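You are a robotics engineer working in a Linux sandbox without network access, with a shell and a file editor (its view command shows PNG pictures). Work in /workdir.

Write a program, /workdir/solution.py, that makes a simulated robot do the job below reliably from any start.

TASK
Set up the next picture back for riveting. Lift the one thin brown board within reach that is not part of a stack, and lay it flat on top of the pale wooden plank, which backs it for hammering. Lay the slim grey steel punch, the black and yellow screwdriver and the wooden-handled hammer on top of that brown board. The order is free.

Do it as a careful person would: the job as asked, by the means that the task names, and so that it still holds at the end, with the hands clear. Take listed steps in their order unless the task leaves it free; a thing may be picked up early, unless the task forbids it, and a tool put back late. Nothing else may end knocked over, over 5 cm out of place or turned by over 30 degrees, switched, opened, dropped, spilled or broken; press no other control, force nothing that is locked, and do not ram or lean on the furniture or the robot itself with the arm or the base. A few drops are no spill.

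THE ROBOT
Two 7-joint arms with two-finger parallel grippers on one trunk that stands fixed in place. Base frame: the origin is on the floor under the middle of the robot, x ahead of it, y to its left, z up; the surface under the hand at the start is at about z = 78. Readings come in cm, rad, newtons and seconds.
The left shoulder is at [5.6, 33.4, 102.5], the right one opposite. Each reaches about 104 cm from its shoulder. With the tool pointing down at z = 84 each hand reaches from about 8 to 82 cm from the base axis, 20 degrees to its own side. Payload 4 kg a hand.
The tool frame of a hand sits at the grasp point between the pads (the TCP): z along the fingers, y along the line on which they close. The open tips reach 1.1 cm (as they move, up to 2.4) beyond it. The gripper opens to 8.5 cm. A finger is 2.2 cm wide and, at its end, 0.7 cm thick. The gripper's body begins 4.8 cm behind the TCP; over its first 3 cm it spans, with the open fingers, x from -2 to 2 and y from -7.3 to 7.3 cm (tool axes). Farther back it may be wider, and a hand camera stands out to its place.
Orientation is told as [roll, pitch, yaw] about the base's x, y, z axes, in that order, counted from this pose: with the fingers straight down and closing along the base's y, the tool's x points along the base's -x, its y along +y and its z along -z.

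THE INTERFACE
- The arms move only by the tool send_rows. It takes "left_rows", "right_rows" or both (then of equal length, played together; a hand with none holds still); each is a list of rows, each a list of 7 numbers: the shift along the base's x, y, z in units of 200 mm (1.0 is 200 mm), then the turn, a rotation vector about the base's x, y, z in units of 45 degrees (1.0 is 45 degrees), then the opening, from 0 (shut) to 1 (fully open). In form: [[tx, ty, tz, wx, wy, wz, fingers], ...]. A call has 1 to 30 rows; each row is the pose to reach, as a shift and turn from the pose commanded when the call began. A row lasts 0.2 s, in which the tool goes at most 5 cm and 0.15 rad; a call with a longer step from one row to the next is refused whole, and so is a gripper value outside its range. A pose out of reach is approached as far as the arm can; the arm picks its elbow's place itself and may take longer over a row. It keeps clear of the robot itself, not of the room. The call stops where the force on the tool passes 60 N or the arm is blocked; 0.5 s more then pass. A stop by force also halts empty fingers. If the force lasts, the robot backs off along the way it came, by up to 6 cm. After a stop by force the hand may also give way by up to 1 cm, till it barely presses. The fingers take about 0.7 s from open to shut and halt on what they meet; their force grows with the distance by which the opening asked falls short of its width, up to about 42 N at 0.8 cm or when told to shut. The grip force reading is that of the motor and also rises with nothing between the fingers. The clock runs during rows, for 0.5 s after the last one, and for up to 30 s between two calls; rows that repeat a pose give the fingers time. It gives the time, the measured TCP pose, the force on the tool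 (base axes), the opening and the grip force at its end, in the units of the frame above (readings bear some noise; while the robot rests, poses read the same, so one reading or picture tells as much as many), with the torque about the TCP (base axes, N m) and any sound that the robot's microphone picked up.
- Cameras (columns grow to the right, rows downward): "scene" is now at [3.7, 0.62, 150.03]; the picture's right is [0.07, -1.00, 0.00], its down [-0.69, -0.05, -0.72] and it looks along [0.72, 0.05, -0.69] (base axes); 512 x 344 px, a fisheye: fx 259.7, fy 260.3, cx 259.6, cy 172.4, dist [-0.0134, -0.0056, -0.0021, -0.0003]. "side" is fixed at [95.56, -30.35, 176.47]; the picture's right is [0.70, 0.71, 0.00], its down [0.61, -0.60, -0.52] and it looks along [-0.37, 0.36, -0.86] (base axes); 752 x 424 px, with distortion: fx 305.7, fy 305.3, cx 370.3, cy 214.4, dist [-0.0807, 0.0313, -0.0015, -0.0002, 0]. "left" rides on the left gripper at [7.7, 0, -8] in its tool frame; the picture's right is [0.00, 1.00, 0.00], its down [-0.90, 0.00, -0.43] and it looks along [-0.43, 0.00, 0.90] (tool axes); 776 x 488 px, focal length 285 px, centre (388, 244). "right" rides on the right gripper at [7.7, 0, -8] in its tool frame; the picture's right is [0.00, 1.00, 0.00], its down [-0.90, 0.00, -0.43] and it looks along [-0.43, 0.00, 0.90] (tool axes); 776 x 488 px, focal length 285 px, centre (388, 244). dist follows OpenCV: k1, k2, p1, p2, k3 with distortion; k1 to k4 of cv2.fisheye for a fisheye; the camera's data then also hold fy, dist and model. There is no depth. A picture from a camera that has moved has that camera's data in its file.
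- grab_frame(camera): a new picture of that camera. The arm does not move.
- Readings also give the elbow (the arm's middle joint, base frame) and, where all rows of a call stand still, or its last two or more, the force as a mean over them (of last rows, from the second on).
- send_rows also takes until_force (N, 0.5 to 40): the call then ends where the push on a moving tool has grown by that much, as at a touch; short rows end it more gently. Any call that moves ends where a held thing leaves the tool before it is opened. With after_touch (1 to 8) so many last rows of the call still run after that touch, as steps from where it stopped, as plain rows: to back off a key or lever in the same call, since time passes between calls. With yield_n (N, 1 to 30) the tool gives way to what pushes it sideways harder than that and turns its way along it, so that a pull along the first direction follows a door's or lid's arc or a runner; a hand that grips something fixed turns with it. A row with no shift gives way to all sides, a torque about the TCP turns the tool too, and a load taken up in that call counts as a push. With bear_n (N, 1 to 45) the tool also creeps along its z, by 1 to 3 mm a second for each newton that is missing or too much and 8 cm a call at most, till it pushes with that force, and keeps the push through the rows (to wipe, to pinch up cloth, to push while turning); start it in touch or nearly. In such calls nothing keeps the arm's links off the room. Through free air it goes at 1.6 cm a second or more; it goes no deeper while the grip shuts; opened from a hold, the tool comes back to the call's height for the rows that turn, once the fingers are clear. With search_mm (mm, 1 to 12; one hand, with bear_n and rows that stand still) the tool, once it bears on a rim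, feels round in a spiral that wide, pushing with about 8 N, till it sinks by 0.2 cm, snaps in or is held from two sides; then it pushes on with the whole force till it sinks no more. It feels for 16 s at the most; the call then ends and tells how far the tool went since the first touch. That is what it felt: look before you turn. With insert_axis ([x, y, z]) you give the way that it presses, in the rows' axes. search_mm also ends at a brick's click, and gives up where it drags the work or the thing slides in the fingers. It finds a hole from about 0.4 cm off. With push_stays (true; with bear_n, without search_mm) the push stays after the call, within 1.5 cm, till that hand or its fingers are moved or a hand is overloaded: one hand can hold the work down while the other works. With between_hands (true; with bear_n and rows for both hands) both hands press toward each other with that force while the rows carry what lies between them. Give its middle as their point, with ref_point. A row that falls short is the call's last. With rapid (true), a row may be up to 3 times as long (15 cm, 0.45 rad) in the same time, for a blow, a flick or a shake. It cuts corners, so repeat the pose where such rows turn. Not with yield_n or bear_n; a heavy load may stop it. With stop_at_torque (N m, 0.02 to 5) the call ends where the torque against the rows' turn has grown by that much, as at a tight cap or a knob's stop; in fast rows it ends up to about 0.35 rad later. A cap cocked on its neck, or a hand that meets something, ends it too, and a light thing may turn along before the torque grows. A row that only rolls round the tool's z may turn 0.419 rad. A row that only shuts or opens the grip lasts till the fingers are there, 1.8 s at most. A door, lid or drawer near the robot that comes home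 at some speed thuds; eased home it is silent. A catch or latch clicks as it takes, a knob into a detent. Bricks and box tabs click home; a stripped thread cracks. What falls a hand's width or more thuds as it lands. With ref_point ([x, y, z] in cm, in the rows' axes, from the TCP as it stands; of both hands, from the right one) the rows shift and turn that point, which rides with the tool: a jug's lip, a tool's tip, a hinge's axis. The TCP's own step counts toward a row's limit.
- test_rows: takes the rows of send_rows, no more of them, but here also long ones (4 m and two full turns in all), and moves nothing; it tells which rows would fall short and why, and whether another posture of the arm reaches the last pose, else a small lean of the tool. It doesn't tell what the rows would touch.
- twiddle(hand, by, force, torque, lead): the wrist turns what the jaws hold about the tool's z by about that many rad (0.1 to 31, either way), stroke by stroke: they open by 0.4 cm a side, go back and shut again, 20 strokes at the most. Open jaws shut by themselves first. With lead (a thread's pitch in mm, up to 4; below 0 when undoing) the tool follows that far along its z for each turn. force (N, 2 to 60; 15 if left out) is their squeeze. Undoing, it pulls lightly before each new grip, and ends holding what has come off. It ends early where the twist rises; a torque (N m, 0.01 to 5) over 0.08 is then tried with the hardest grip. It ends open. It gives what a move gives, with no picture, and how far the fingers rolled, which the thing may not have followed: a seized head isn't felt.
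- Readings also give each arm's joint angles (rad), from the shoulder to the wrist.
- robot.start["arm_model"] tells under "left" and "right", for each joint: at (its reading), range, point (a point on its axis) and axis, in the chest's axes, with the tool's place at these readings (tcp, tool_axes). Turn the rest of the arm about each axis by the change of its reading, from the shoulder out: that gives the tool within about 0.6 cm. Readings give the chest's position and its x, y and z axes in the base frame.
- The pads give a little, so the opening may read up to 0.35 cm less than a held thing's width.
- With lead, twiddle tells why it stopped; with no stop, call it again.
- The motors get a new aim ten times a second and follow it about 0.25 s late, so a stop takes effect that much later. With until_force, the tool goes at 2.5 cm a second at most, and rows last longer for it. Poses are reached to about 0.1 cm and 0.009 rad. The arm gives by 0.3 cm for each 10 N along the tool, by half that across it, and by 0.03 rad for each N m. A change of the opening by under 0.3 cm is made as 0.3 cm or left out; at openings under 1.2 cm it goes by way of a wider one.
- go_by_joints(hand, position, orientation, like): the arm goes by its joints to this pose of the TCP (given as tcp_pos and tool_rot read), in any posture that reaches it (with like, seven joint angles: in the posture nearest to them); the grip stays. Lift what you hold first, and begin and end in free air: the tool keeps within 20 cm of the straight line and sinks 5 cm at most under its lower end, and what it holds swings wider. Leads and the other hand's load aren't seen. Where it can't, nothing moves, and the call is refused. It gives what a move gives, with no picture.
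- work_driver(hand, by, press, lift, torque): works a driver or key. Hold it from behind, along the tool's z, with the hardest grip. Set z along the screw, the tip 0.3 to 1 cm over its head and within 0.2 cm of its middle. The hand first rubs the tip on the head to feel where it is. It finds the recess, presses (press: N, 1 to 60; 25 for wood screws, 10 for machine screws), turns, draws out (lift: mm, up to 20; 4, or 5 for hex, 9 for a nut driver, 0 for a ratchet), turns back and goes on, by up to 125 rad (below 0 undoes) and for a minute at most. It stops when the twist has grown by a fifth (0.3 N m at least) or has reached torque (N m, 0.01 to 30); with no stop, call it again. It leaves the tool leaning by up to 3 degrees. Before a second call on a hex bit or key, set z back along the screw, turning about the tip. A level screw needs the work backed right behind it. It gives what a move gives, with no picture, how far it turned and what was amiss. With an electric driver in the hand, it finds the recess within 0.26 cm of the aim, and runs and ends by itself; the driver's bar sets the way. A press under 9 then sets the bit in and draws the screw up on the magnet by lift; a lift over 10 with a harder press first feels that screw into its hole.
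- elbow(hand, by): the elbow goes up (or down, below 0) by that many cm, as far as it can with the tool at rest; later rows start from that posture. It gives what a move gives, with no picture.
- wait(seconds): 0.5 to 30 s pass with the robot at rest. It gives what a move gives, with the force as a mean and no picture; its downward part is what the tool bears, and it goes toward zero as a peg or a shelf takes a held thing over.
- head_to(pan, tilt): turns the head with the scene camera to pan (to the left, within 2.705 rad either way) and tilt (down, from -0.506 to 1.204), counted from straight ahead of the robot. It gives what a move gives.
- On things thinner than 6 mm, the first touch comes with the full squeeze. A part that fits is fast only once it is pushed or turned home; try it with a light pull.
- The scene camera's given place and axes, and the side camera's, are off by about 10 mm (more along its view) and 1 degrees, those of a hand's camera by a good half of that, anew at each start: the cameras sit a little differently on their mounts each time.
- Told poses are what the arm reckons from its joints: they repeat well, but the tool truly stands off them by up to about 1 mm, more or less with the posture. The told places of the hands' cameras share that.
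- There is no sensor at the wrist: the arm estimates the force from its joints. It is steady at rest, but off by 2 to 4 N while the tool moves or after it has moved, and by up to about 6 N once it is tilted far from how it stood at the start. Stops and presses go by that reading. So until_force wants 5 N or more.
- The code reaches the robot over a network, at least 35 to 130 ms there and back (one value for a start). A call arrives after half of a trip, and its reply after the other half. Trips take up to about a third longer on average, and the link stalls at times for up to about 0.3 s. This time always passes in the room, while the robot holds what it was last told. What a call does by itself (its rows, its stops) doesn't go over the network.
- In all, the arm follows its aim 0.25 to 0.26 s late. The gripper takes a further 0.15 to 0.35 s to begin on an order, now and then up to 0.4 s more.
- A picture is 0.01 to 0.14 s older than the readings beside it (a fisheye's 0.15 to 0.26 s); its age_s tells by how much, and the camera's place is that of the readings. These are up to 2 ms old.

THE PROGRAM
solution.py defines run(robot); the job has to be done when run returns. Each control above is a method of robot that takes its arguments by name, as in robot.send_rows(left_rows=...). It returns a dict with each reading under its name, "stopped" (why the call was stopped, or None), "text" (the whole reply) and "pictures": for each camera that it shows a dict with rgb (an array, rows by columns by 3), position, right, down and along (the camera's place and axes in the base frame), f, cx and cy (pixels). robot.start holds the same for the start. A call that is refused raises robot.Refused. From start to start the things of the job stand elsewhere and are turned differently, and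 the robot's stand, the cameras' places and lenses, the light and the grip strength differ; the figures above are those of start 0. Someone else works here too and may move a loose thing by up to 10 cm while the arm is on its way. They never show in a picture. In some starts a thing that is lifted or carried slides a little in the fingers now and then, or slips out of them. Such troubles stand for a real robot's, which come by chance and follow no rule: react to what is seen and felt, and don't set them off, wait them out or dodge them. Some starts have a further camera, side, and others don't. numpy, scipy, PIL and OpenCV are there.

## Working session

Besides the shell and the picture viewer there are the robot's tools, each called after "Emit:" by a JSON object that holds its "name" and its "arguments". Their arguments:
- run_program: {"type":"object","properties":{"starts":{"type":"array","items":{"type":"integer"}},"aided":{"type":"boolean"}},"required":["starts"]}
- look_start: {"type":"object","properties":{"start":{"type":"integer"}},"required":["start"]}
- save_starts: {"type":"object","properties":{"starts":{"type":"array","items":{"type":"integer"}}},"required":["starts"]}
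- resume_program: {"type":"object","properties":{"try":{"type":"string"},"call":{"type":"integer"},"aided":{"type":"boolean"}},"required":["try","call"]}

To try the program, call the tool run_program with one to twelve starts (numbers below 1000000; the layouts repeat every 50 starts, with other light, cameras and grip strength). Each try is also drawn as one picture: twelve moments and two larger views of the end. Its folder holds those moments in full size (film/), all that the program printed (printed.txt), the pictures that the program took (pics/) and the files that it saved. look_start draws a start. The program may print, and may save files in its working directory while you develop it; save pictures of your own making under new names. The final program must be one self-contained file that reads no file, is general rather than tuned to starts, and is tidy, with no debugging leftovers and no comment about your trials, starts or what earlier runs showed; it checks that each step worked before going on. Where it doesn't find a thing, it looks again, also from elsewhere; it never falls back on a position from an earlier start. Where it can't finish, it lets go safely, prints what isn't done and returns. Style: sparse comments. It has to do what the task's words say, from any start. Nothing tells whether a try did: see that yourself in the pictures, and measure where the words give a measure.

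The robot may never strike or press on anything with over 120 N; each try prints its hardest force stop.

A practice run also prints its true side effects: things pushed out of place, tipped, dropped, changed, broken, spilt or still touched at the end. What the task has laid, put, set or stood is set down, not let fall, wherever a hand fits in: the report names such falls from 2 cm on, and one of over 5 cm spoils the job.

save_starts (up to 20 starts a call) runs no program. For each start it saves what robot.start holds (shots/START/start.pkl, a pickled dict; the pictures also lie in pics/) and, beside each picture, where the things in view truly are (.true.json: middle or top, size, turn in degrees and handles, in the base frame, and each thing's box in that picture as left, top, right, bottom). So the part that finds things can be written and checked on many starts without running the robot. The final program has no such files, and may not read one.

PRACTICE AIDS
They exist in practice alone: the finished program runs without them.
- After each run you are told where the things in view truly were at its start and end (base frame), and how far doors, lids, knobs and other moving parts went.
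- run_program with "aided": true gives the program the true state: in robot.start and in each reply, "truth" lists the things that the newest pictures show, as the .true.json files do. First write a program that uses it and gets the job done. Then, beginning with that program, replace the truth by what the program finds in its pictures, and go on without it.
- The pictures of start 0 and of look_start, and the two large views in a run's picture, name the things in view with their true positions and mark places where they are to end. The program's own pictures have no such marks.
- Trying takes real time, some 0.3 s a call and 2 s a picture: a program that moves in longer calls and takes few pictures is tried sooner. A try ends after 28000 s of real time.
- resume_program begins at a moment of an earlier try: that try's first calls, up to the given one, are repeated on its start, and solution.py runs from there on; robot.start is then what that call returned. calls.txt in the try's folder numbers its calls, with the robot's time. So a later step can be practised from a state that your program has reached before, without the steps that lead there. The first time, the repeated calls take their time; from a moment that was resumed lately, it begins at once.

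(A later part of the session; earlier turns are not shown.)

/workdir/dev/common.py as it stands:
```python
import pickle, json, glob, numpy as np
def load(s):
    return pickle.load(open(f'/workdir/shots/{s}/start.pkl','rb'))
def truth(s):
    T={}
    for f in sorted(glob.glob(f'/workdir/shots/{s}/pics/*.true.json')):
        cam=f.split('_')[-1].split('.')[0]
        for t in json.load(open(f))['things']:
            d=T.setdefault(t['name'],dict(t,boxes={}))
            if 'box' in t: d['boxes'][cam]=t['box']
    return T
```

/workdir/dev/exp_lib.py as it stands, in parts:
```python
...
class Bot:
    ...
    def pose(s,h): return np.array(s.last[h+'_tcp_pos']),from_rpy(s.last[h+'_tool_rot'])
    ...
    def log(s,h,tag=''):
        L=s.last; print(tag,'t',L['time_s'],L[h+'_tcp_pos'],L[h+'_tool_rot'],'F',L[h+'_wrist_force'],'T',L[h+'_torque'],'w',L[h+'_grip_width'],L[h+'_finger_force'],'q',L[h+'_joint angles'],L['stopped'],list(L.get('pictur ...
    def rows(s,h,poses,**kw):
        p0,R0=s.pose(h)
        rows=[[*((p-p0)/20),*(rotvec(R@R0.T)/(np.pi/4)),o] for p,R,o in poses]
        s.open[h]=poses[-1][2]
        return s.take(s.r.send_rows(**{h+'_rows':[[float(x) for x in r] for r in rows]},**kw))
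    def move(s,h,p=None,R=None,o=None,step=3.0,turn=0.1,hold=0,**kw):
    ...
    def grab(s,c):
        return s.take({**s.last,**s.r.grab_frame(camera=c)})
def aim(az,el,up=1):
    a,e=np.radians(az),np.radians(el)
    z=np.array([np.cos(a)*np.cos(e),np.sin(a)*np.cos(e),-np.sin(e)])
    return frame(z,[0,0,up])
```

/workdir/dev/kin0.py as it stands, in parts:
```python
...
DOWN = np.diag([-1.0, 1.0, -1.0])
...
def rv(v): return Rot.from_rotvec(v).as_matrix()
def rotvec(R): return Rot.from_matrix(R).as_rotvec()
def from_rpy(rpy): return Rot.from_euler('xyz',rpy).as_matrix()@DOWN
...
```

```bash
cd /workdir; ls runs runs/003_start1 runs/003_start1/*/ ; cat runs/003_start1/calls.txt; head -60 runs/003_start1/printed.txt
```

```text
runs:
003_start1

runs/003_start1:
calls.txt
film
film.png
pics
printed.txt
solution.py

runs/003_start1/film/:
00_0s.png
01_15s.png
02_30s.png
03_36s.png
04_38s.png
05_44s.png
06_44s.png
07_44s.png
08_47s.png
09_58s.png
10_58s.png
11_58s.png

runs/003_start1/pics/:
000_left.json
000_left.png
000_right.json
000_right.png
000_scene.json
000_scene.png
000_side.json
000_side.png
007_right.json
007_right.png
011_scene.json
011_scene.png
014_scene.json
014_scene.png
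016_scene.json
016_scene.png
017_right.json
017_right.png
020_scene.json
020_scene.png
1 15.3 s go_by_joints
2 30.4 s go_by_joints
3 32.0 s send_rows
4 33.8 s send_rows
5 33.9 s grab_frame
6 35.9 s send_rows
7 37.9 s send_rows
8 38.1 s grab_frame
9 43.7 s wait
10 43.8 s grab_frame
11 47.0 s send_rows
12 47.1 s grab_frame
13 47.2 s grab_frame
14 57.9 s wait
15 58.0 s grab_frame
 t 15.3 [34.99, 65.03, 110.02] [-0.002, 0.0, -0.002] F [-1.6, 0.8, 1.6] T [-0.13, -0.2, 0.02] w 8.53 0.0 q [-0.777, 0.284, 0.089, 1.347, -0.028, 1.513, -2.278] None []
time_s: 15.3
left_tcp_pos: [34.99, 65.03, 110.02]
left_tool_rot: [-0.002, 0.0, -0.002]
left_wrist_force: [-1.6, 0.8, 1.6]
left_torque: [-0.13, -0.2, 0.02]
left_grip_width: 8.53
left_finger_force: 0.0
left_joint angles: [-0.777, 0.284, 0.089, 1.347, -0.028, 1.513, -2.278]
left_elbow: [14.11, 41.71, 142.88]
right_tcp_pos: [41.32, -20.17, 109.35]
right_tool_rot: [0.002, -0.002, 0.0]
right_wrist_force: [0.9, 1.2, 1.5]
right_torque: [-0.17, 0.07, -0.14]
right_grip_width: 8.53
right_finger_force: 0.0
right_joint angles: [-0.482, 0.314, -1.122, 1.517, 0.283, 1.487, 2.498]
right_elbow: [16.6, -39.59, 142.7]
chest position: [-0.0, 0.01, 102.48]
chest axes: [[1.0, 0.0, 0.0], [0.0, 1.0, 0.0], [0.0, 0.0, 1.0]]
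head pan, tilt: [-0.307, 0.878] 12.37382197380066
 t 30.4 [70.59, -11.39, 102.97] [1.504, 0.0, -0.174] F [-1.9, -0.6, 0.1] T [0.01, 0.01, -0.58] w 8.53 0.0 q [-0.12, 1.005, 0.056, 1.253, -1.571, 1.541, -2.456] None []
 t 32.0 [70.65, -11.29, 88.14] [1.504, -0.002, -0.173] F [-2.6, -1.1, -0.8] T [0.1, 0.0, -0.55] w 3.44 0.2 q [-0.124, 1.276, 0.047, 1.19, -1.585, 1.532, -2.246] None []
time_s: 32.0
left_tcp_pos: [34.99, 65.03, 110.03]
left_tool_rot: [-0.002, -0.002, -0.002]
left_wrist_force: [-0.4, 0.1, 2.5]
left_torque: [0.06, 0.04, 0.02]
left_grip_width: 8.53
left_finger_force: 0.0
left_joint angles: [-0.777, 0.284, 0.089, 1.347, -0.028, 1.511, -2.278]
left_elbow: [14.11, 41.71, 142.88]
right_tcp_pos: [70.65, -11.29, 88.14]
right_tool_rot: [1.504, -0.002, -0.173]
right_wrist_force: [-2.6, -1.1, -0.8]
right_torque: [0.1, 0.0, -0.55]
right_grip_width: 3.44
right_finger_force: 0.2
right_joint angles: [-0.124, 1.276, 0.047, 1.19, -1.585, 1.532, -2.246]
right_elbow: [45.9, -38.49, 114.68]
right joints allow a turn about the tool's z of: [0.698, -5.236]
chest position: [-0.0, 0.01, 102.48]
chest axes: [[1.0, 0.0, 0.0], [0.0, 1.0, 0.0], [0.0, 0.0, 1.0]]
head pan, tilt: [-0.307, 0.878] 1.444823980331421
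 t 33.8 [72.01, -3.57, 87.34] [1.501, 0.0, -0.173] F [-2.0, 0.8, 0.2] T [-0.21, 0.05, -0.57] w 3.44 0.1 q [-0.01, 1.302, 0.016, 1.145, -1.658, 1.428, -2.265] None []
shut t 35.9 [72.04, -3.5, 87.66] [1.533, -0.002, -0.173] F [-2.0, -2.1, 2.2] T [0.92, -0.27, -0.42] w 0.36 33.0 q [-0.016, 1.316, 0.002, 1.136, -1.669, 1.443, -2.255] None []
{'name': 'work board', 'centre': [72.0, 18.0, 87.5], 'size': [45.0, 22.2, 0.3], 'yaw': -90.0, 'tilt': 0, 'foot_top_z': [87.2, 87.8]}
lift t 37.9 [71.94, -3.55, 92.09] [1.494, 0.002, -0.175] F [-2.5, -1.3, -3.2] T [-0.28, -0.22, -0.61] w 0.32 32.3 q [-0.012, 1.204, 0.009, 1.194, -1.641, 1.414, -2.318] None []
{'name': 'work board', 'centre': [72.0, 17.9, 90.2], 'size': [45.0, 22.2, 0.3], 'yaw': -90.0, 'tilt': 5, 'foot_top_z': [87.9, 92.5]}
wait t 43.7 [71.95, -3.56, 92.1] [1.494, 0.002, -0.175] F [-2.5, -1.3, -3.4] T [-0.27, -0.23, -0.64] w 0.32 32.5 q [-0.014, 1.204, 0.009, 1.194, -1.641, 1.414, -2.318] None []
{'name': 'work board', 'centre': [72.0, 17.9, 90.2], 'size': [45.0, 22.2, 0.3], 'yaw': -90.0, 'tilt': 5, 'foot_top_z': [87.8, 92.5]}
carry t 47.0 [47.03, -3.51, 97.52] [1.498, 0.002, -0.173] F [-1.3, -0.3, -2.7] T [-0.49, -0.16, -0.42] w 0.32 32.3 q [-0.042, 0.831, -0.019, 2.162, -1.7, 1.464, -1.719] None []
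{'name': 'work board', 'centre': [47.0, 17.9, 95.7], 'size': [45.0, 22.2, 0.3], 'yaw': -90.0, 'tilt': 5, 'foot_top_z': [93.5, 97.9]}
wait t 57.9 [46.99, -3.52, 97.48] [1.499, 0.004, -0.173] F [-2.1, -0.6, -3.1] T [-0.47, -0.15, -0.48] w 0.32 32.2 q [-0.042, 0.833, -0.019, 2.164, -1.7, 1.464, -1.717] None []
{'name': 'work board', 'centre': [47.0, 17.9, 95.7], 'size': [45.0, 22.2, 0.3], 'yaw': -90.0, 'tilt': 5, 'foot_top_z': [93.4, 97.9]}
```

View /workdir/runs/003_start1/film.png

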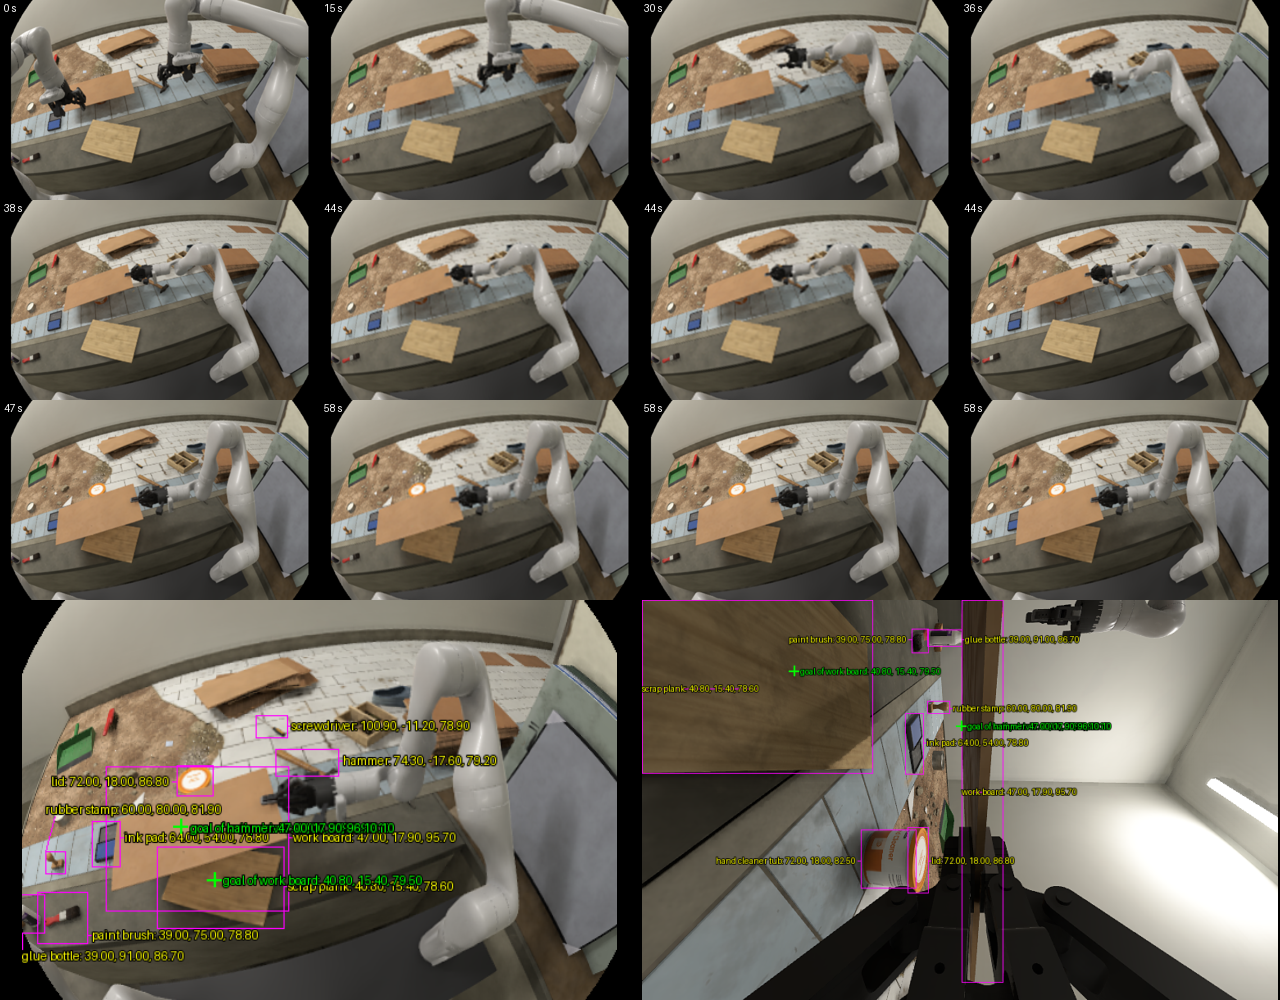

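```bash
cd /workdir; cat >> dev/exp_lib.py <<'E'
def tipz(w): return -3.3+np.sqrt(5.75**2-(3.7-(8.54-w)/2)**2)
def dirv(az): return np.array([np.cos(np.radians(az)),np.sin(np.radians(az)),0])
E
cat > dev/e2.py <<'E'
def run(robot):
    b=Bot(robot); h='right'; b.open[h]=0
    b.grab('scene')
    def show(tag):
        b.log(h,tag); b.grab('scene'); print('    ',b.T['work board'], b.T['scrap plank']['centre'])
    p,R=b.pose(h)
    Rg=aim(80,4,1)
    delta=-10
    U=np.array([0,0,1.0])
    az=75; u=dirv(az); v=np.cross(U,u)
    c=np.array([40.8,15.4,79.35])
    Rflat=aim(az+delta,0,1)
    edge_tool=np.array([0,0,-1.0])
    al=np.radians(11)
    far=c+22.5*u; far[2]=78.15
    E=far-45*(np.cos(al)*u-np.sin(al)*U)
    R1=rv(v*(al-0.02))@Rflat
    b.move(h,E-R1@edge_tool+[0,0,4],R1,step=2,turn=0.05); show('above')
    b.move(h,E-R1@edge_tool+[0,0,-0.8],R1,step=0.6); show('far end down')
    w=3.5
    b.move(h,o=w/8.54,hold=3); show('open')
    th=np.radians(35)
    K=np.array([0,-w/2,-1.0])
    p,R=b.pose(h); K0=p+R@K
    R2=rv(v*th)@Rflat
    tips=np.array([[x,-w/2-0.7,tipz(w)] for x in(-1.1,1.1)])
    drop=((tips-K)@R2.T)[:,2].min()
    K1=c-22.5*u; K1[2]=78.2-drop
    print(K0,K1)
    P=[]
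    for s in np.linspace(0,1,21)[1:]:
        Rs=rv(rotvec(R2@R.T)*min(1,s*1.3))@R
        P.append((K0+(K1-K0)*s-Rs@K,Rs,w/8.54))
    b.rows(h,P); show('low')
    p,R=b.pose(h)
    for d in (1,2,3,5):
        b.move(h,p-u*d,R,step=0.4); show('out %d'%d)
    b.move(h,p-u*6+[0,0,15],R); show('up')
E
cat dev/kin0.py dev/exp_lib.py dev/e2.py > solution.py
```

```text
(no output)
```

Emit:
{"name": "resume_program", "arguments": {"try": "003_start1", "call": 11, "aided": true}}

```text
start 1: the program ran to its end; ended at 63 s after 19 calls; force stops 0; side effects: none; picture: runs/004_start1/film.png
truly, at the start (base frame, cm): work board middle [72.0, 18.0, 87.4], turned -90.0 degrees; scrap plank middle [40.8, 15.4, 78.6], turned 63.0 degrees; nail punch middle [50.3, -44.6, 78.5], turned 12.0 degrees; screwdriver middle [100.9, -11.2, 78.9], turned 28.0 degrees; hammer middle [74.3, -17.6, 79.2], turned 36.0 degrees; hand cleaner tub middle [72.0, 18.0, 82.5], turned -90.0 degrees
truly, at the end (base frame, cm): work board middle [42.6, 14.4, 79.4], turned -100.0 degrees; scrap plank middle [40.8, 15.4, 78.6], turned 63.0 degrees; nail punch middle [50.3, -44.6, 78.5], turned 12.0 degrees; screwdriver middle [100.9, -11.2, 78.9], turned 28.0 degrees; hammer middle [74.3, -17.6, 79.2], turned 36.0 degrees; paint brush middle [39.0, 75.0, 78.8], turned -82.0 degrees; glue bottle middle [39.0, 91.0, 86.7], turned -80.0 degrees; rubber stamp middle [60.0, 80.0, 81.9], turned -90.0 degrees; lid middle [72.0, 18.0, 86.8], turned -90.0 degrees; ink pad middle [64.0, 54.0, 78.8], turned -90.0 degrees; hand cleaner tub middle [72.0, 18.0, 82.5], turned -90.0 degrees
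truly, parts that move: picture hanger ring turns from 0 (shut) to 100 (open) degrees: 29.5 at the start, 29.5 to 29.5 on the way, 29.5 at the end
 [45.0, 22.2, 0.3], 'yaw': -100.0, 'tilt': 9, 'foot_top_z': [85.0, 92.2]} [40.8, 15.4, 78.6]
open t 55.4 [39.2, -4.34, 91.82] [1.435, -0.021, -0.349] F [-2.6, -0.7, -2.0] T [0.13, -0.18, -0.59] w 3.52 0.7 q [-0.819, 1.717, -1.272, 2.529, -3.002, 0.527, 0.161] None []
     {'name': 'work board', 'centre': [42.9, 16.1, 84.4], 'size': [45.0, 22.2, 0.3], 'yaw': -100.0, 'tilt': 16, 'foot_top_z': [78.0, 90.9]} [40.8, 15.4, 78.6]
[38.81171791 -5.50517377 90.22184259] [34.97657149 -6.33333109 80.76261446]
low t 56.6 [39.22, -4.34, 91.32] [1.408, -0.023, -0.347] F [-2.4, -1.2, -1.8] T [-0.07, -0.2, -0.47] w 3.52 1.1 q [-0.812, 1.707, -1.281, 2.531, -3.061, 0.538, 0.199] None []
     {'name': 'work board', 'centre': [42.9, 16.1, 84.2], 'size': [45.0, 22.2, 0.3], 'yaw': -100.0, 'tilt': 15, 'foot_top_z': [78.0, 90.3]} [40.8, 15.4, 78.6]
out 1 t 58.0 [39.06, -5.25, 91.23] [1.407, -0.023, -0.349] F [-2.5, 0.3, -2.0] T [0.09, -0.09, -0.36] w 3.52 0.5 q [-0.85, 1.702, -1.271, 2.534, -3.051, 0.503, 0.197] None []
     {'name': 'work board', 'centre': [42.8, 15.8, 84.0], 'size': [45.0, 22.2, 0.3], 'yaw': -100.0, 'tilt': 15, 'foot_top_z': [78.0, 90.0]} [40.8, 15.4, 78.6]
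out 2 t 59.5 [38.89, -6.31, 91.3] [1.407, -0.023, -0.34] F [-2.1, 0.4, -0.6] T [0.04, 0.13, -0.6] w 3.52 1.2 q [-0.897, 1.688, -1.264, 2.531, -3.046, 0.443, 0.19] None []
     {'name': 'work board', 'centre': [42.8, 15.5, 83.9], 'size': [45.0, 22.2, 0.3], 'yaw': -100.0, 'tilt': 15, 'foot_top_z': [78.0, 89.9]} [40.8, 15.4, 78.6]
out 3 t 60.5 [38.89, -6.31, 91.31] [1.407, -0.022, -0.339] F [-2.1, 0.4, -0.8] T [0.06, 0.12, -0.6] w 3.52 0.4 q [-0.897, 1.686, -1.264, 2.531, -3.046, 0.442, 0.19] None []
     {'name': 'work board', 'centre': [42.8, 15.5, 83.9], 'size': [45.0, 22.2, 0.3], 'yaw': -100.0, 'tilt': 15, 'foot_top_z': [78.0, 89.9]} [40.8, 15.4, 78.6]
out 5 t 62.4 [38.43, -8.09, 91.26] [1.407, -0.022, -0.339] F [-2.0, -2.3, -1.7] T [0.05, 0.15, -0.35] w 3.52 0.1 q [-0.974, 1.676, -1.248, 2.538, -3.026, 0.37, 0.187] None []
     {'name': 'work board', 'centre': [42.6, 15.1, 83.8], 'size': [45.0, 22.2, 0.3], 'yaw': -100.0, 'tilt': 14, 'foot_top_z': [78.0, 89.5]} [40.8, 15.4, 78.6]
up t 63.3 [38.65, -8.44, 92.97] [1.416, -0.021, -0.332] F [-0.8, -0.4, -1.3] T [-0.01, -0.04, -0.52] w 3.48 0.0 q [-0.988, 1.632, -1.293, 2.531, -3.047, 0.332, 0.147] None []
     {'name': 'work board', 'centre': [42.6, 14.4, 79.8], 'size': [45.0, 22.2, 0.3], 'yaw': -100.0, 'tilt': 2, 'foot_top_z': [78.9, 80.7]} [40.8, 15.4, 78.6]
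```

```bash
cd /workdir; cat runs/004_start1/printed.txt | head -8; cat runs/004_start1/calls.txt
```

```text
above t 49.8 [39.59, -4.28, 92.94] [1.437, -0.015, -0.337] F [-2.2, -0.5, -3.3] T [-0.46, -0.1, -0.59] w 0.32 32.2 q [-0.569, 1.199, -0.77, 2.524, -2.136, 0.904, -0.866] None []
     {'name': 'work board', 'centre': [43.1, 16.7, 89.8], 'size': [45.0, 22.2, 0.3], 'yaw': -99.0, 'tilt': 9, 'foot_top_z': [86.2, 93.3]} [40.8, 15.4, 78.6]
far end down t 53.5 [39.19, -4.32, 91.84] [1.435, -0.021, -0.349] F [-1.3, -1.0, -2.1] T [-0.52, 0.0, -0.36] w 0.32 33.0 q [-0.819, 1.717, -1.274, 2.529, -3.004, 0.527, 0.162] None []
     {'name': 'work board', 'centre': [43.0, 16.6, 88.6], 'size': [45.0, 22.2, 0.3], 'yaw': -100.0, 'tilt': 9, 'foot_top_z': [85.0, 92.2]} [40.8, 15.4, 78.6]
open t 55.4 [39.2, -4.34, 91.82] [1.435, -0.021, -0.349] F [-2.6, -0.7, -2.0] T [0.13, -0.18, -0.59] w 3.52 0.7 q [-0.819, 1.717, -1.272, 2.529, -3.002, 0.527, 0.161] None []
     {'name': 'work board', 'centre': [42.9, 16.1, 84.4], 'size': [45.0, 22.2, 0.3], 'yaw': -100.0, 'tilt': 16, 'foot_top_z': [78.0, 90.9]} [40.8, 15.4, 78.6]
[38.81171791 -5.50517377 90.22184259] [34.97657149 -6.33333109 80.76261446]
low t 56.6 [39.22, -4.34, 91.32] [1.408, -0.023, -0.347] F [-2.4, -1.2, -1.8] T [-0.07, -0.2, -0.47] w 3.52 1.1 q [-0.812, 1.707, -1.281, 2.531, -3.061, 0.538, 0.199] None []
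1 15.3 s go_by_joints
2 30.4 s go_by_joints
3 32.0 s send_rows
4 33.8 s send_rows
5 33.9 s grab_frame
6 35.9 s send_rows
7 37.9 s send_rows
8 38.1 s grab_frame
9 43.7 s wait
10 43.8 s grab_frame
11 47.0 s send_rows
12 47.1 s grab_frame
13 49.8 s send_rows
14 49.9 s grab_frame
15 53.5 s send_rows
16 53.6 s grab_frame
17 55.4 s send_rows
18 55.5 s grab_frame
19 56.6 s send_rows
20 56.7 s grab_frame
21 58.0 s send_rows
22 58.1 s grab_frame
23 59.5 s send_rows
24 59.6 s grab_frame
25 60.5 s send_rows
26 60.6 s grab_frame
27 62.4 s send_rows
28 62.5 s grab_frame
29 63.3 s send_rows
30 63.4 s grab_frame
```

View /workdir/runs/004_start1/film.png

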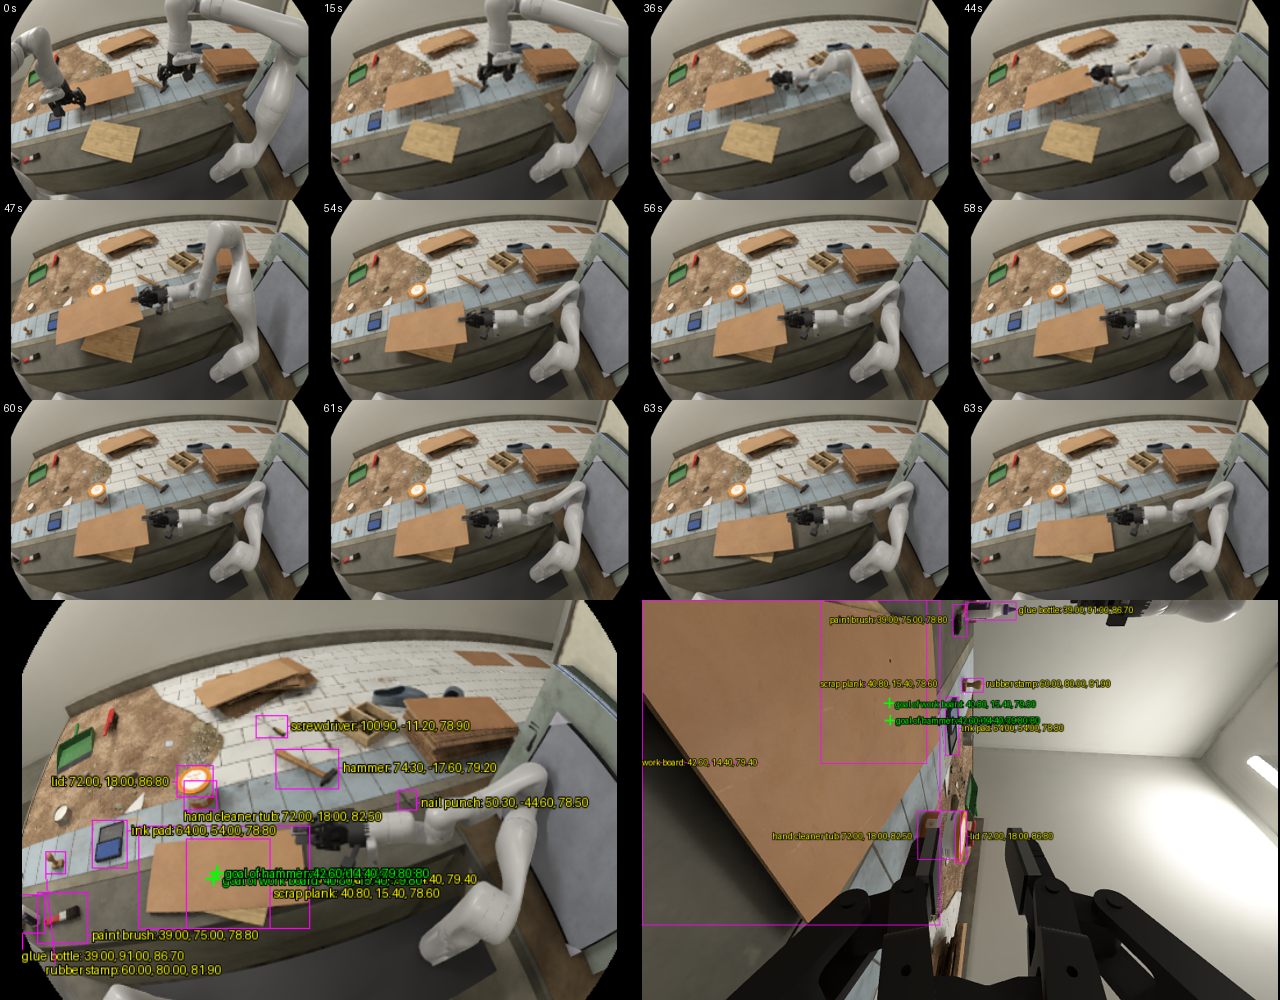

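```bash
cd /workdir; python3 - <<'E'
import sys; sys.path.insert(0,'dev')
from common import *
for s in range(40):
    d=load(s); print(s,d['right_joint angles'],d['left_joint angles'])
E
cat > dev/e3.py <<'E'
def run(robot):
    b=Bot(robot); h='right'
    r=robot.test_rows(right_rows=[[3,0,0,0,0,0,1]]); print(r)
    r=robot.test_rows(right_rows=[[0.2,0,0,0,0,0,1],[0.4,0,0,0,0,0,1]]); print(r)
    b.move('left',[44,25,105],rv([-1.1,0,0])@DOWN,step=4,turn=0.14); b.log('left')
    b.move(h,[48,-12,98],DOWN,o=0.0,step=4,hold=4); b.grab('left'); b.grab('right')
    b.move(h,[48,-12,98],rv([0,0,np.pi/2])@DOWN,turn=0.14); b.grab('left'); b.log(h)
    b.move(h,o=0.45,hold=4); b.grab('left'); b.grab('right')
    b.move('left',[35,55,112],DOWN,step=4,turn=0.14)
    for n in ['nail punch','screwdriver','hammer']:
        t=b.T[n]; c=np.array(t.get('handles',[t['centre']])[0])
        yaw=(t['yaw']+0)%180
        if yaw<30: yaw+=180
        R=rv([0,0,np.radians(yaw+90)])@DOWN if yaw<130 else rv([0,0,np.radians(yaw-90)])@DOWN
        b.move(h,c+[0,0,14],R,o=1,step=4,turn=0.14); b.move(h,c+[0,0,5]); b.log(h,n); b.grab('right')
        b.move(h,c+[0,0,14])
E
cat dev/kin0.py dev/exp_lib.py dev/e3.py > solution.py
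```

```text
0 [0.091, 0.379, -0.602, 1.447, 0.215, 1.381, 2.44] [-0.853, 0.098, 0.038, 1.682, -0.003, 1.361, -2.25]
1 [-0.482, 0.314, -1.122, 1.517, 0.283, 1.487, 2.498] [-0.038, 0.138, -0.4, 1.578, 0.052, 1.435, 2.775]
2 [0.122, 0.333, -0.552, 1.239, 0.173, 1.614, 2.499] [-0.81, 0.688, -1.623, 1.541, 0.689, 1.627, 2.358]
3 [0.225, 0.344, -0.431, 1.248, 0.141, 1.58, 2.506] [2.361, -0.735, 1.513, 1.602, 0.735, 1.588, 2.286]
4 [-0.483, 0.525, -1.115, 1.463, 0.473, 1.443, 2.503] [-0.684, 0.454, -1.524, 1.492, 0.456, 1.618, 2.332]
5 [-0.616, 0.581, -1.318, 1.489, 0.562, 1.499, 2.445] [-0.017, 0.192, -0.475, 1.466, 0.089, 1.503, 2.686]
6 [-0.073, 0.539, -0.721, 1.332, 0.353, 1.398, 2.512] [-0.429, 0.37, -0.822, 1.52, 0.274, 1.37, 2.73]
7 [-0.068, 0.546, -0.716, 1.342, 0.354, 1.379, 2.503] [0.367, 0.396, 0.67, 1.517, -0.251, 1.314, -2.812]
8 [0.246, 0.356, -0.428, 1.237, 0.145, 1.576, 2.492] [-0.332, 0.422, -0.817, 1.438, 0.307, 1.412, 2.653]
9 [0.195, 0.349, -0.487, 1.208, 0.161, 1.623, 2.492] [-0.522, 0.414, 0.459, 1.365, -0.183, 1.405, -2.162]
10 [-0.101, 0.546, -0.784, 1.292, 0.379, 1.456, 2.491] [-0.112, 0.342, -0.454, 1.419, 0.15, 1.415, 2.798]
11 [0.059, 0.3, -0.559, 1.347, 0.159, 1.536, 2.539] [-0.557, 0.408, -1.37, 1.408, 0.4, 1.641, 2.375]
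12 [-0.113, 0.541, -0.784, 1.306, 0.375, 1.445, 2.498] [-0.763, 0.529, -1.3, 1.637, 0.518, 1.379, 2.536]
13 [0.288, 0.372, -0.398, 1.246, 0.143, 1.55, 2.48] [-0.81, 0.084, 0.131, 1.649, -0.01, 1.408, -2.199]
14 [-0.192, 0.518, -0.803, 1.396, 0.37, 1.381, 2.527] [0.578, 0.52, 1.037, 1.454, -0.449, 1.421, -2.674]
15 [0.237, 0.356, -0.431, 1.299, 0.147, 1.517, 2.489] [0.433, 0.513, 0.867, 1.407, -0.391, 1.4, -2.704]
16 [0.244, 0.354, -0.426, 1.234, 0.143, 1.581, 2.492] [-0.546, 0.295, -0.859, 1.429, 0.222, 1.517, 2.84]
17 [-0.227, 0.288, -0.843, 1.438, 0.213, 1.508, 2.531] [0.136, 0.215, -0.339, 1.367, 0.072, 1.573, 2.672]
18 [0.052, 0.295, -0.56, 1.353, 0.155, 1.538, 2.543] [-0.152, 0.234, -0.314, 1.522, 0.073, 1.396, 2.976]
19 [0.222, 0.353, -0.429, 1.361, 0.145, 1.459, 2.496] [-0.361, 0.414, -0.834, 1.449, 0.305, 1.414, 2.662]
20 [-0.536, 0.365, -1.269, 1.459, 0.347, 1.569, 2.429] [-0.716, 0.086, 0.058, 1.614, -0.003, 1.443, -2.37]
21 [0.29, 0.365, -0.374, 1.306, 0.131, 1.496, 2.491] [0.049, 0.124, -0.3, 1.485, 0.037, 1.538, 2.796]
22 [-0.393, 0.569, -1.087, 1.44, 0.504, 1.431, 2.443] [-0.873, 0.086, -0.026, 1.573, 0.002, 1.484, -2.293]
23 [-0.089, 0.335, -0.757, 1.449, 0.23, 1.447, 2.473] [-0.141, 0.361, -0.501, 1.477, 0.176, 1.347, 2.772]
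24 [0.271, 0.372, -0.415, 1.264, 0.148, 1.536, 2.477] [-0.667, 0.447, -1.211, 1.428, 0.415, 1.548, 2.623]
25 [0.257, 0.365, -0.428, 1.237, 0.148, 1.569, 2.482] [-0.939, 0.426, -1.421, 1.456, 0.422, 1.614, 2.693]
26 [-0.058, 0.539, -0.712, 1.3, 0.347, 1.424, 2.51] [-0.37, 0.41, -0.822, 1.485, 0.302, 1.379, 2.672]
27 [-0.047, 0.567, -0.735, 1.311, 0.375, 1.398, 2.471] [-0.778, 0.457, -1.581, 1.569, 0.459, 1.576, 2.342]
28 [0.005, 0.354, -0.686, 1.405, 0.222, 1.461, 2.457] [-0.166, 0.265, -0.37, 1.538, 0.098, 1.356, 2.929]
29 [0.246, 0.424, -0.473, 1.415, 0.194, 1.347, 2.414] [-0.866, 0.56, -1.511, 1.524, 0.562, 1.578, 2.512]
30 [0.229, 0.349, -0.431, 1.293, 0.145, 1.527, 2.498] [-0.22, 0.175, -0.663, 1.471, 0.106, 1.531, 2.698]
31 [-0.002, 0.276, -0.588, 1.388, 0.152, 1.524, 2.567] [-0.675, 0.408, 0.192, 1.4, -0.079, 1.342, -2.272]
32 [0.182, 0.403, -0.525, 1.431, 0.202, 1.361, 2.426] [-0.133, 0.311, -0.428, 1.443, 0.129, 1.415, 2.847]
33 [-0.042, 0.339, -0.703, 1.456, 0.218, 1.428, 2.477] [-0.351, 0.368, -0.707, 1.569, 0.244, 1.297, 2.751]
34 [0.075, 0.382, -0.627, 1.436, 0.223, 1.395, 2.436] [-0.147, 0.297, -0.403, 1.506, 0.117, 1.363, 2.876]
35 [0.279, 0.375, -0.421, 1.187, 0.15, 1.609, 2.475] [-0.564, 0.424, -1.059, 1.468, 0.37, 1.464, 2.646]
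36 [-0.086, 0.314, -0.726, 1.44, 0.208, 1.464, 2.503] [-0.649, 0.412, 0.368, 1.386, -0.148, 1.372, -2.124]
37 [0.213, 0.415, -0.497, 1.436, 0.199, 1.339, 2.421] [-0.307, 0.394, -0.702, 1.553, 0.262, 1.288, 2.712]
38 [0.054, 0.393, -0.665, 1.443, 0.241, 1.389, 2.417] [-0.923, 0.087, -0.014, 1.651, 0.002, 1.405, -2.232]
39 [-0.133, 0.55, -0.792, 1.361, 0.389, 1.388, 2.487] [-0.241, 0.311, -0.52, 1.546, 0.157, 1.325, 2.845]
```

Emit:
{"name": "run_program", "arguments": {"starts": [27], "aided": true}}

```text
start 27: the program ran to its end; ended at 22 s after 24 calls; force stops 0; side effects: none; picture: runs/005_start27/film.png
truly, at the start (base frame, cm): work board middle [67.0, 23.0, 87.4], turned -90.0 degrees; scrap plank middle [40.0, 15.9, 78.6], turned -95.0 degrees; nail punch middle [36.9, -18.1, 78.5], turned -85.0 degrees; screwdriver middle [67.1, -6.5, 78.9], turned -11.0 degrees; hammer middle [58.5, -36.3, 79.2], turned -103.0 degrees; picture hanger ring middle [67.1, -0.7, 78.1], turned to -2.9 degrees (shut 0.0, open 100.0); picture hanger middle [66.3, 0.7, 78.1], turned -150.0 degrees; hand cleaner tub middle [67.0, 23.0, 82.5], turned -90.0 degrees
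truly, at the end (base frame, cm): work board middle [67.0, 23.0, 87.4], turned -90.0 degrees; scrap plank middle [40.0, 15.9, 78.6], turned -95.0 degrees; nail punch middle [36.9, -18.1, 78.5], turned -85.0 degrees; screwdriver middle [67.1, -6.5, 78.9], turned -11.0 degrees; hammer middle [58.5, -36.3, 79.2], turned -103.0 degrees; picture hanger middle [66.3, 0.7, 78.1], turned -150.0 degrees; ink pad middle [59.0, 59.0, 78.8], turned -90.0 degrees; hand cleaner tub middle [67.0, 23.0, 82.5], turned -90.0 degrees; paint brush middle [34.0, 80.0, 78.8], turned -82.0 degrees; wooden caddy middle [83.0, -42.3, 81.2], turned -66.0 degrees
truly, parts that move: picture hanger ring turns from 0 (shut) to 100 (open) degrees: -2.9 at the start, -2.9 to -2.9 on the way, -2.9 at the end
now': -2.9, 'shut_open': [0.0, 100.0]}, {'name': 'picture hanger', 'centre': [66.3, 0.7, 78.1], 'size': [1.1, 1.8, 0.3], 'yaw': -150.0, 'tilt': 0, 'foot_top_z': [78.0, 78.3]}, {'name': 'hand cleaner tub', 'centre': [67.0, 23.0, 82.5], 'size': [11.0, 11.0, 8.9], 'yaw': -90.0, 'tilt': 0, 'foot_top_z': [78.0, 86.9]}], 'pictures': {}}
{'stopped': None, 'text': 'every row is in reach', 'every row is in reach': '', 'truth': [{'name': 'work board', 'centre': [67.0, 23.0, 87.4], 'size': [45.0, 22.2, 0.3], 'yaw': -90.0, 'tilt': 0, 'foot_top_z': [87.3, 87.6]}, {'name': 'scrap plank', 'centre': [40.0, 15.9, 78.6], 'size': [30.0, 20.0, 1.2], 'yaw': -95.0, 'tilt': 0, 'foot_top_z': [78.0, 79.2]}, {'name': 'nail punch', 'centre': [36.9, -18.1, 78.5], 'size': [9.0, 0.9, 0.9], 'yaw': -85.0, 'tilt': 6, 'foot_top_z': [78.0, 79.0]}, {'name': 'screwdriver', 'centre': [67.1, -6.5, 78.9], 'size': [18.8, 1.7, 1.7], 'yaw': -11.0, 'tilt': 1, 'foot_top_z': [77.9, 79.9], 'handles': [[60.8, -5.3, 78.8]]}, {'name': 'hammer',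 'centre': [58.5, -36.3, 79.2], 'size': [23.4, 8.4, 2.4], 'yaw': -103.0, 'tilt': 2, 'foot_top_z': [77.8, 80.5], 'handles': [[57.3, -40.6, 79.1]]}, {'name': 'picture hanger ring', 'centre': [67.1, -0.7, 78.1], 'moves': 'turns', 'axis': [-0.87, -0.5, 0.0], 'pivot': [66.7, 0.1, 78.1], 'now': -2.9, 'shut_open': [0.0, 100.0]}, {'name': 'picture hanger', 'centre': [66.3, 0.7, 78.1], 'size': [1.1, 1.8, 0.3], 'yaw': -150.0, 'tilt': 0, 'foot_top_z': [78.0, 78.3]}, {'name': 'hand cleaner tub', 'centre': [67.0, 23.0, 82.5], 'size': [11.0, 11.0, 8.9], 'yaw': -90.0, 'tilt': 0, 'foot_top_z': [78.0, 86.9]}], 'pictures': {}}
 t 2.3 [44.03, 25.0, 105.01] [-1.105, 0.0, -0.004] F [0.2, 2.3, -2.0] T [-0.06, -0.12, -0.28] w 8.51 0.1 q [-1.206, 1.302, -1.772, 1.792, 0.311, 1.087, 2.7] None []
 t 7.2 [47.91, -11.97, 97.87] [-0.009, -0.002, 1.416] F [0.1, 0.7, 0.5] T [0.22, -0.02, 0.13] w 0.0 32.3 q [-0.126, 1.312, -2.049, 1.503, 1.325, 2.051, 3.058] None ['left']
nail punch t 15.1 [36.81, -18.19, 83.5] [-0.009, -0.002, 1.424] F [0.3, -0.5, 1.4] T [0.25, -0.11, 0.11] w 8.51 0.0 q [-0.353, 1.381, -1.799, 2.129, 1.297, 1.662, 2.754] None []
screwdriver t 18.8 [50.32, -10.82, 92.2] [-0.002, -0.002, 1.382] F [-0.3, 0.7, 0.9] T [-0.06, -0.14, 0.16] w 8.51 0.1 q [-0.094, 1.447, -2.039, 1.501, 1.468, 2.042, 3.063] None []
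hammer t 21.1 [50.53, -11.71, 91.86] [-0.003, -0.002, 1.374] F [-0.5, 1.0, 0.1] T [-0.16, -0.24, -0.02] w 8.51 0.0 q [-0.113, 1.459, -2.047, 1.515, 1.477, 2.051, 3.063] None []
```

```bash
cd /workdir; head -c 700 runs/005_start27/printed.txt; ls runs/005_start27/pics; cat > dev/mont.py <<'E'
import sys,cv2,numpy as np
out=sys.argv[1]; cols=int(sys.argv[2]); sc=float(sys.argv[3]); fs=sys.argv[4:]
ims=[cv2.imread(f) for f in fs]
H=max(i.shape[0] for i in ims); W=max(i.shape[1] for i in ims)
T=[]
for f,i in zip(fs,ims):
    t=np.zeros((H,W,3),np.uint8); t[:i.shape[0],:i.shape[1]]=i
    t=cv2.resize(t,None,fx=sc,fy=sc,interpolation=cv2.INTER_AREA if sc<1 else cv2.INTER_CUBIC)
    p=f.split('/'); cv2.putText(t,(p[1] if len(p)>2 else '')+' '+p[-1][:-4],(5,14),0,0.45,(0,255,255),1); T.append(t)
while len(T)%cols: T.append(np.zeros_like(T[0]))
cv2.imwrite(out,np.vstack([np.hstack(T[i:i+cols]) for i in range(0,len(T),cols)]))
E
python3 dev/mont.py dev/a.png 2 1 $(ls runs/005_start27/pics/*.png | grep -v 000_ | head -6)
```

```text
{'stopped': None, 'text': 'right hand would fall short: row 1 (row 1: joint 4 at its end (1 is at the shoulder); short by 41.7 cm and 0.0 rad; no clear posture reaches the last pose from here)', 'right hand would fall short': 'row 1 (row 1: joint 4 at its end (1 is at the shoulder); short by 41.7 cm and 0.0 rad; no clear posture reaches the last pose from here)', 'truth': [{'name': 'work board', 'centre': [67.0, 23.0, 87.4], 'size': [45.0, 22.2, 0.3], 'yaw': -90.0, 'tilt': 0, 'foot_top_z': [87.3, 87.6]}, {'name': 'scrap plank', 'centre': [40.0, 15.9, 78.6], 'size': [30.0, 20.0, 1.2], 'yaw': -95.0, 'tilt': 0, 'foot_top_z': [78.0, 79.2]}, {'name': 'nail punch', 'centre': [36.9, -18.1, 78.5], '000_left.json
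000_left.png
000_right.json
000_right.png
000_scene.json
000_scene.png
000_side.json
000_side.png
005_left.json
005_left.png
006_right.json
006_right.png
009_left.json
009_left.png
011_left.json
011_left.png
012_right.json
012_right.png
017_right.json
017_right.png
022_right.json
022_right.png
026_right.json
026_right.png
```

View /workdir/dev/a.png

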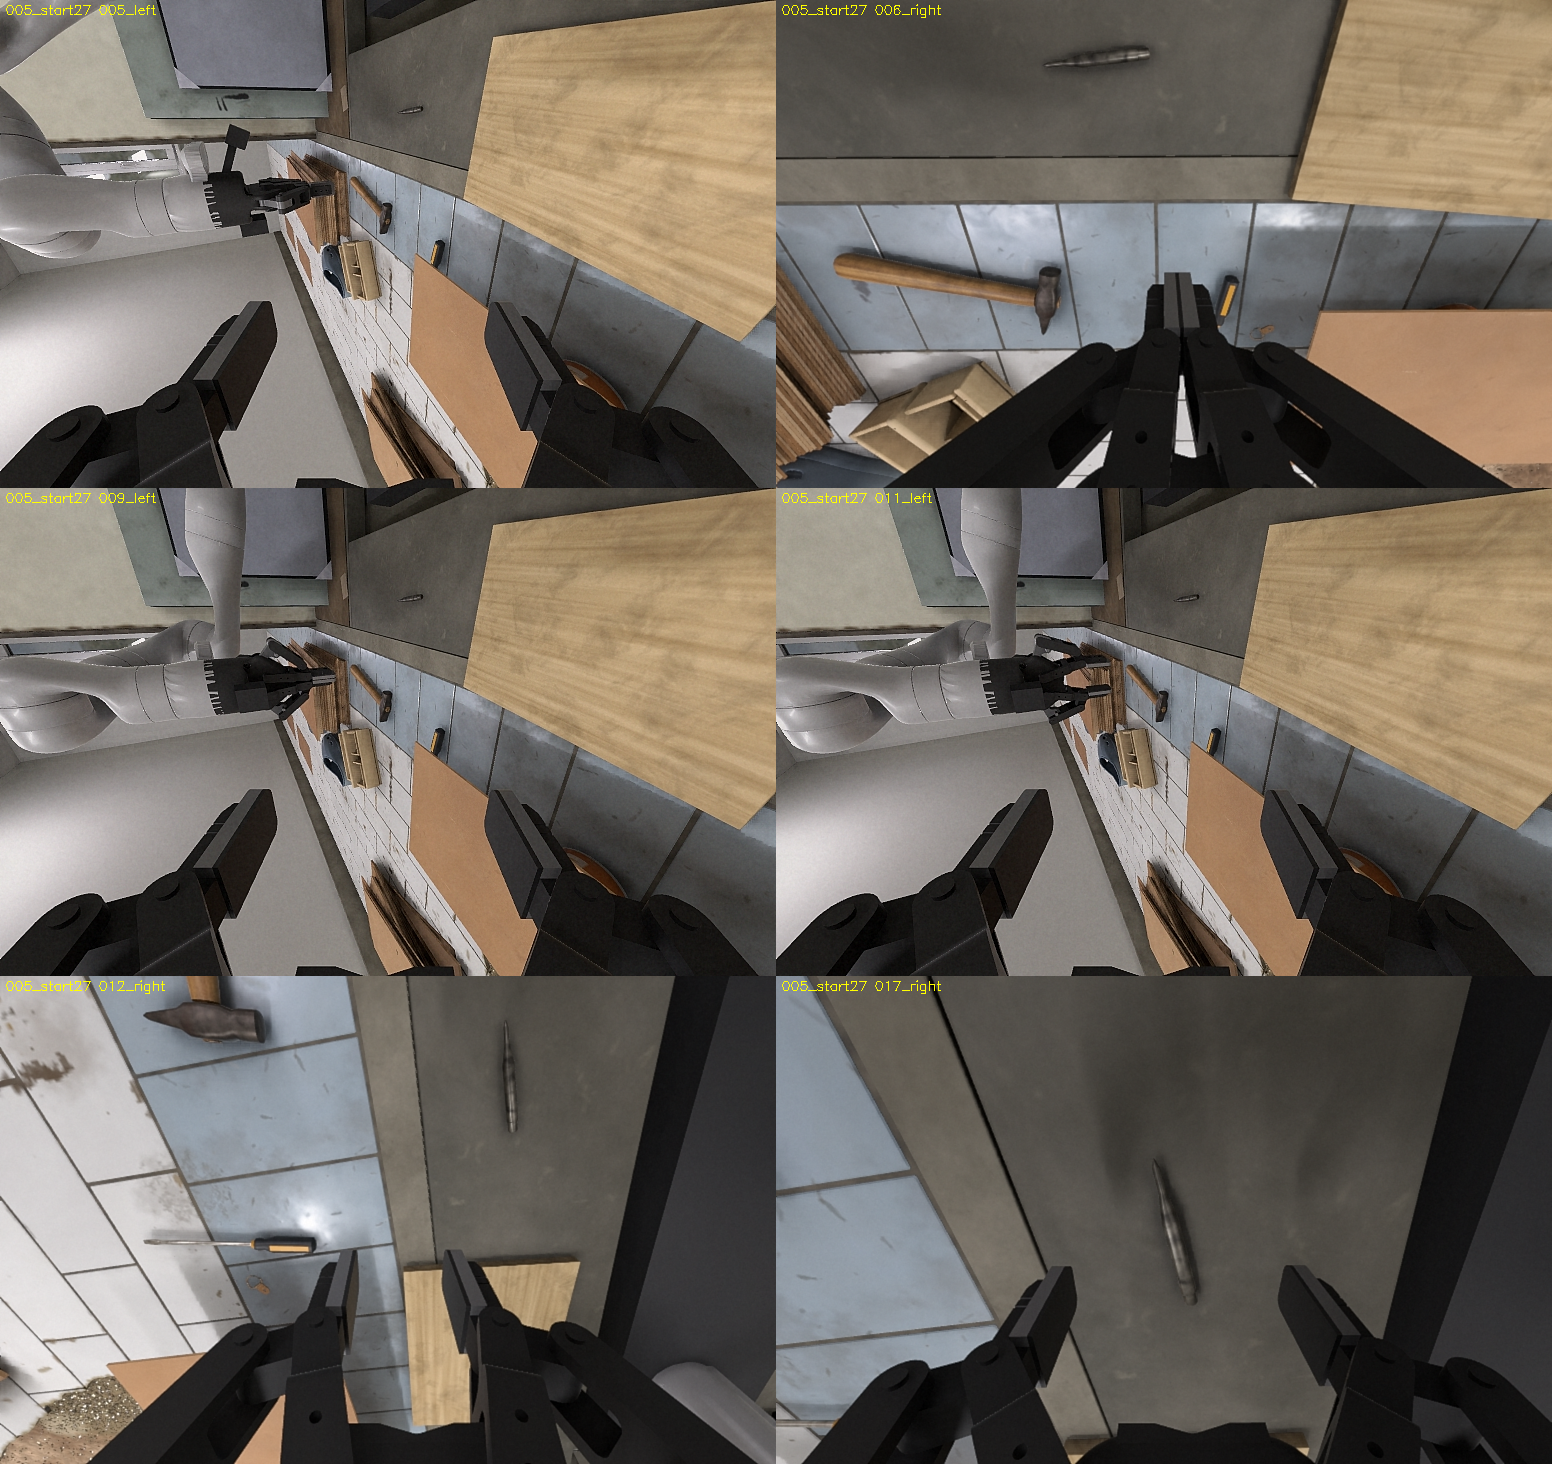

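```bash
cd /workdir; cat runs/005_start27/pics/005_left.json; echo; cat runs/005_start27/pics/011_left.json; echo; python3 - <<'E'
import cv2,json,numpy as np,sys
sys.path.insert(0,'dev')
from kin0 import *
outs=[]
for n,p,rpy in [('005',[48,-12,98],[0,0,0]),('009',[47.91,-11.97,97.87],[-0.009,-0.002,1.416])]:
    im=cv2.imread(f'runs/005_start27/pics/{n}_left.png'); j=json.load(open(f'runs/005_start27/pics/{n}_left.json'))
    R=from_rpy(rpy); p=np.array(p,float)
    s=25
    a,z=np.meshgrid(np.arange(-13*s,13*s)/s,np.arange(-38*s,4*s)/s,indexing='ij')
    ax=R[:,0] if n=='005' else R[:,1]
    X=p+a[...,None]*ax+z[...,None]*R[:,2]-j['position']
    d=X@np.array(j['along']); u=285*(X@np.array(j['right']))/d+388; v=285*(X@np.array(j['down']))/d+244
    o=cv2.remap(im,u.astype('f'),v.astype('f'),cv2.INTER_CUBIC)
    o=(255*(o/255)**0.6).astype(np.uint8)
    for k in range(-12,13,4): cv2.line(o,(0,(k+13)*s),(2000,(k+13)*s),(0,255,0),1); cv2.putText(o,str(k),(2,(k+13)*s),0,.5,(0,0,255))
    for k in range(-36,4,4): cv2.line(o,((k+38)*s,0),((k+38)*s,2000),(0,255,0),1); cv2.putText(o,str(k),((k+38)*s,14),0,.5,(0,0,255))
    outs.append(o)
cv2.imwrite('dev/a.png',np.vstack(outs))
E
```

```text
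{"position": [36.28, 32.08, 108.55], "right": [0.0009, 0.4517, -0.8922], "down": [0.9037, 0.3816, 0.1941], "along": [0.4282, -0.8065, -0.4078], "f": 285.0, "cx": 388.0, "cy": 244.0, "age_s": 0.024}
{"position": [36.28, 32.08, 108.55], "right": [0.0009, 0.4516, -0.8923], "down": [0.9037, 0.3816, 0.194], "along": [0.4281, -0.8065, -0.4077], "f": 285.0, "cx": 388.0, "cy": 244.0, "age_s": 0.044}
```

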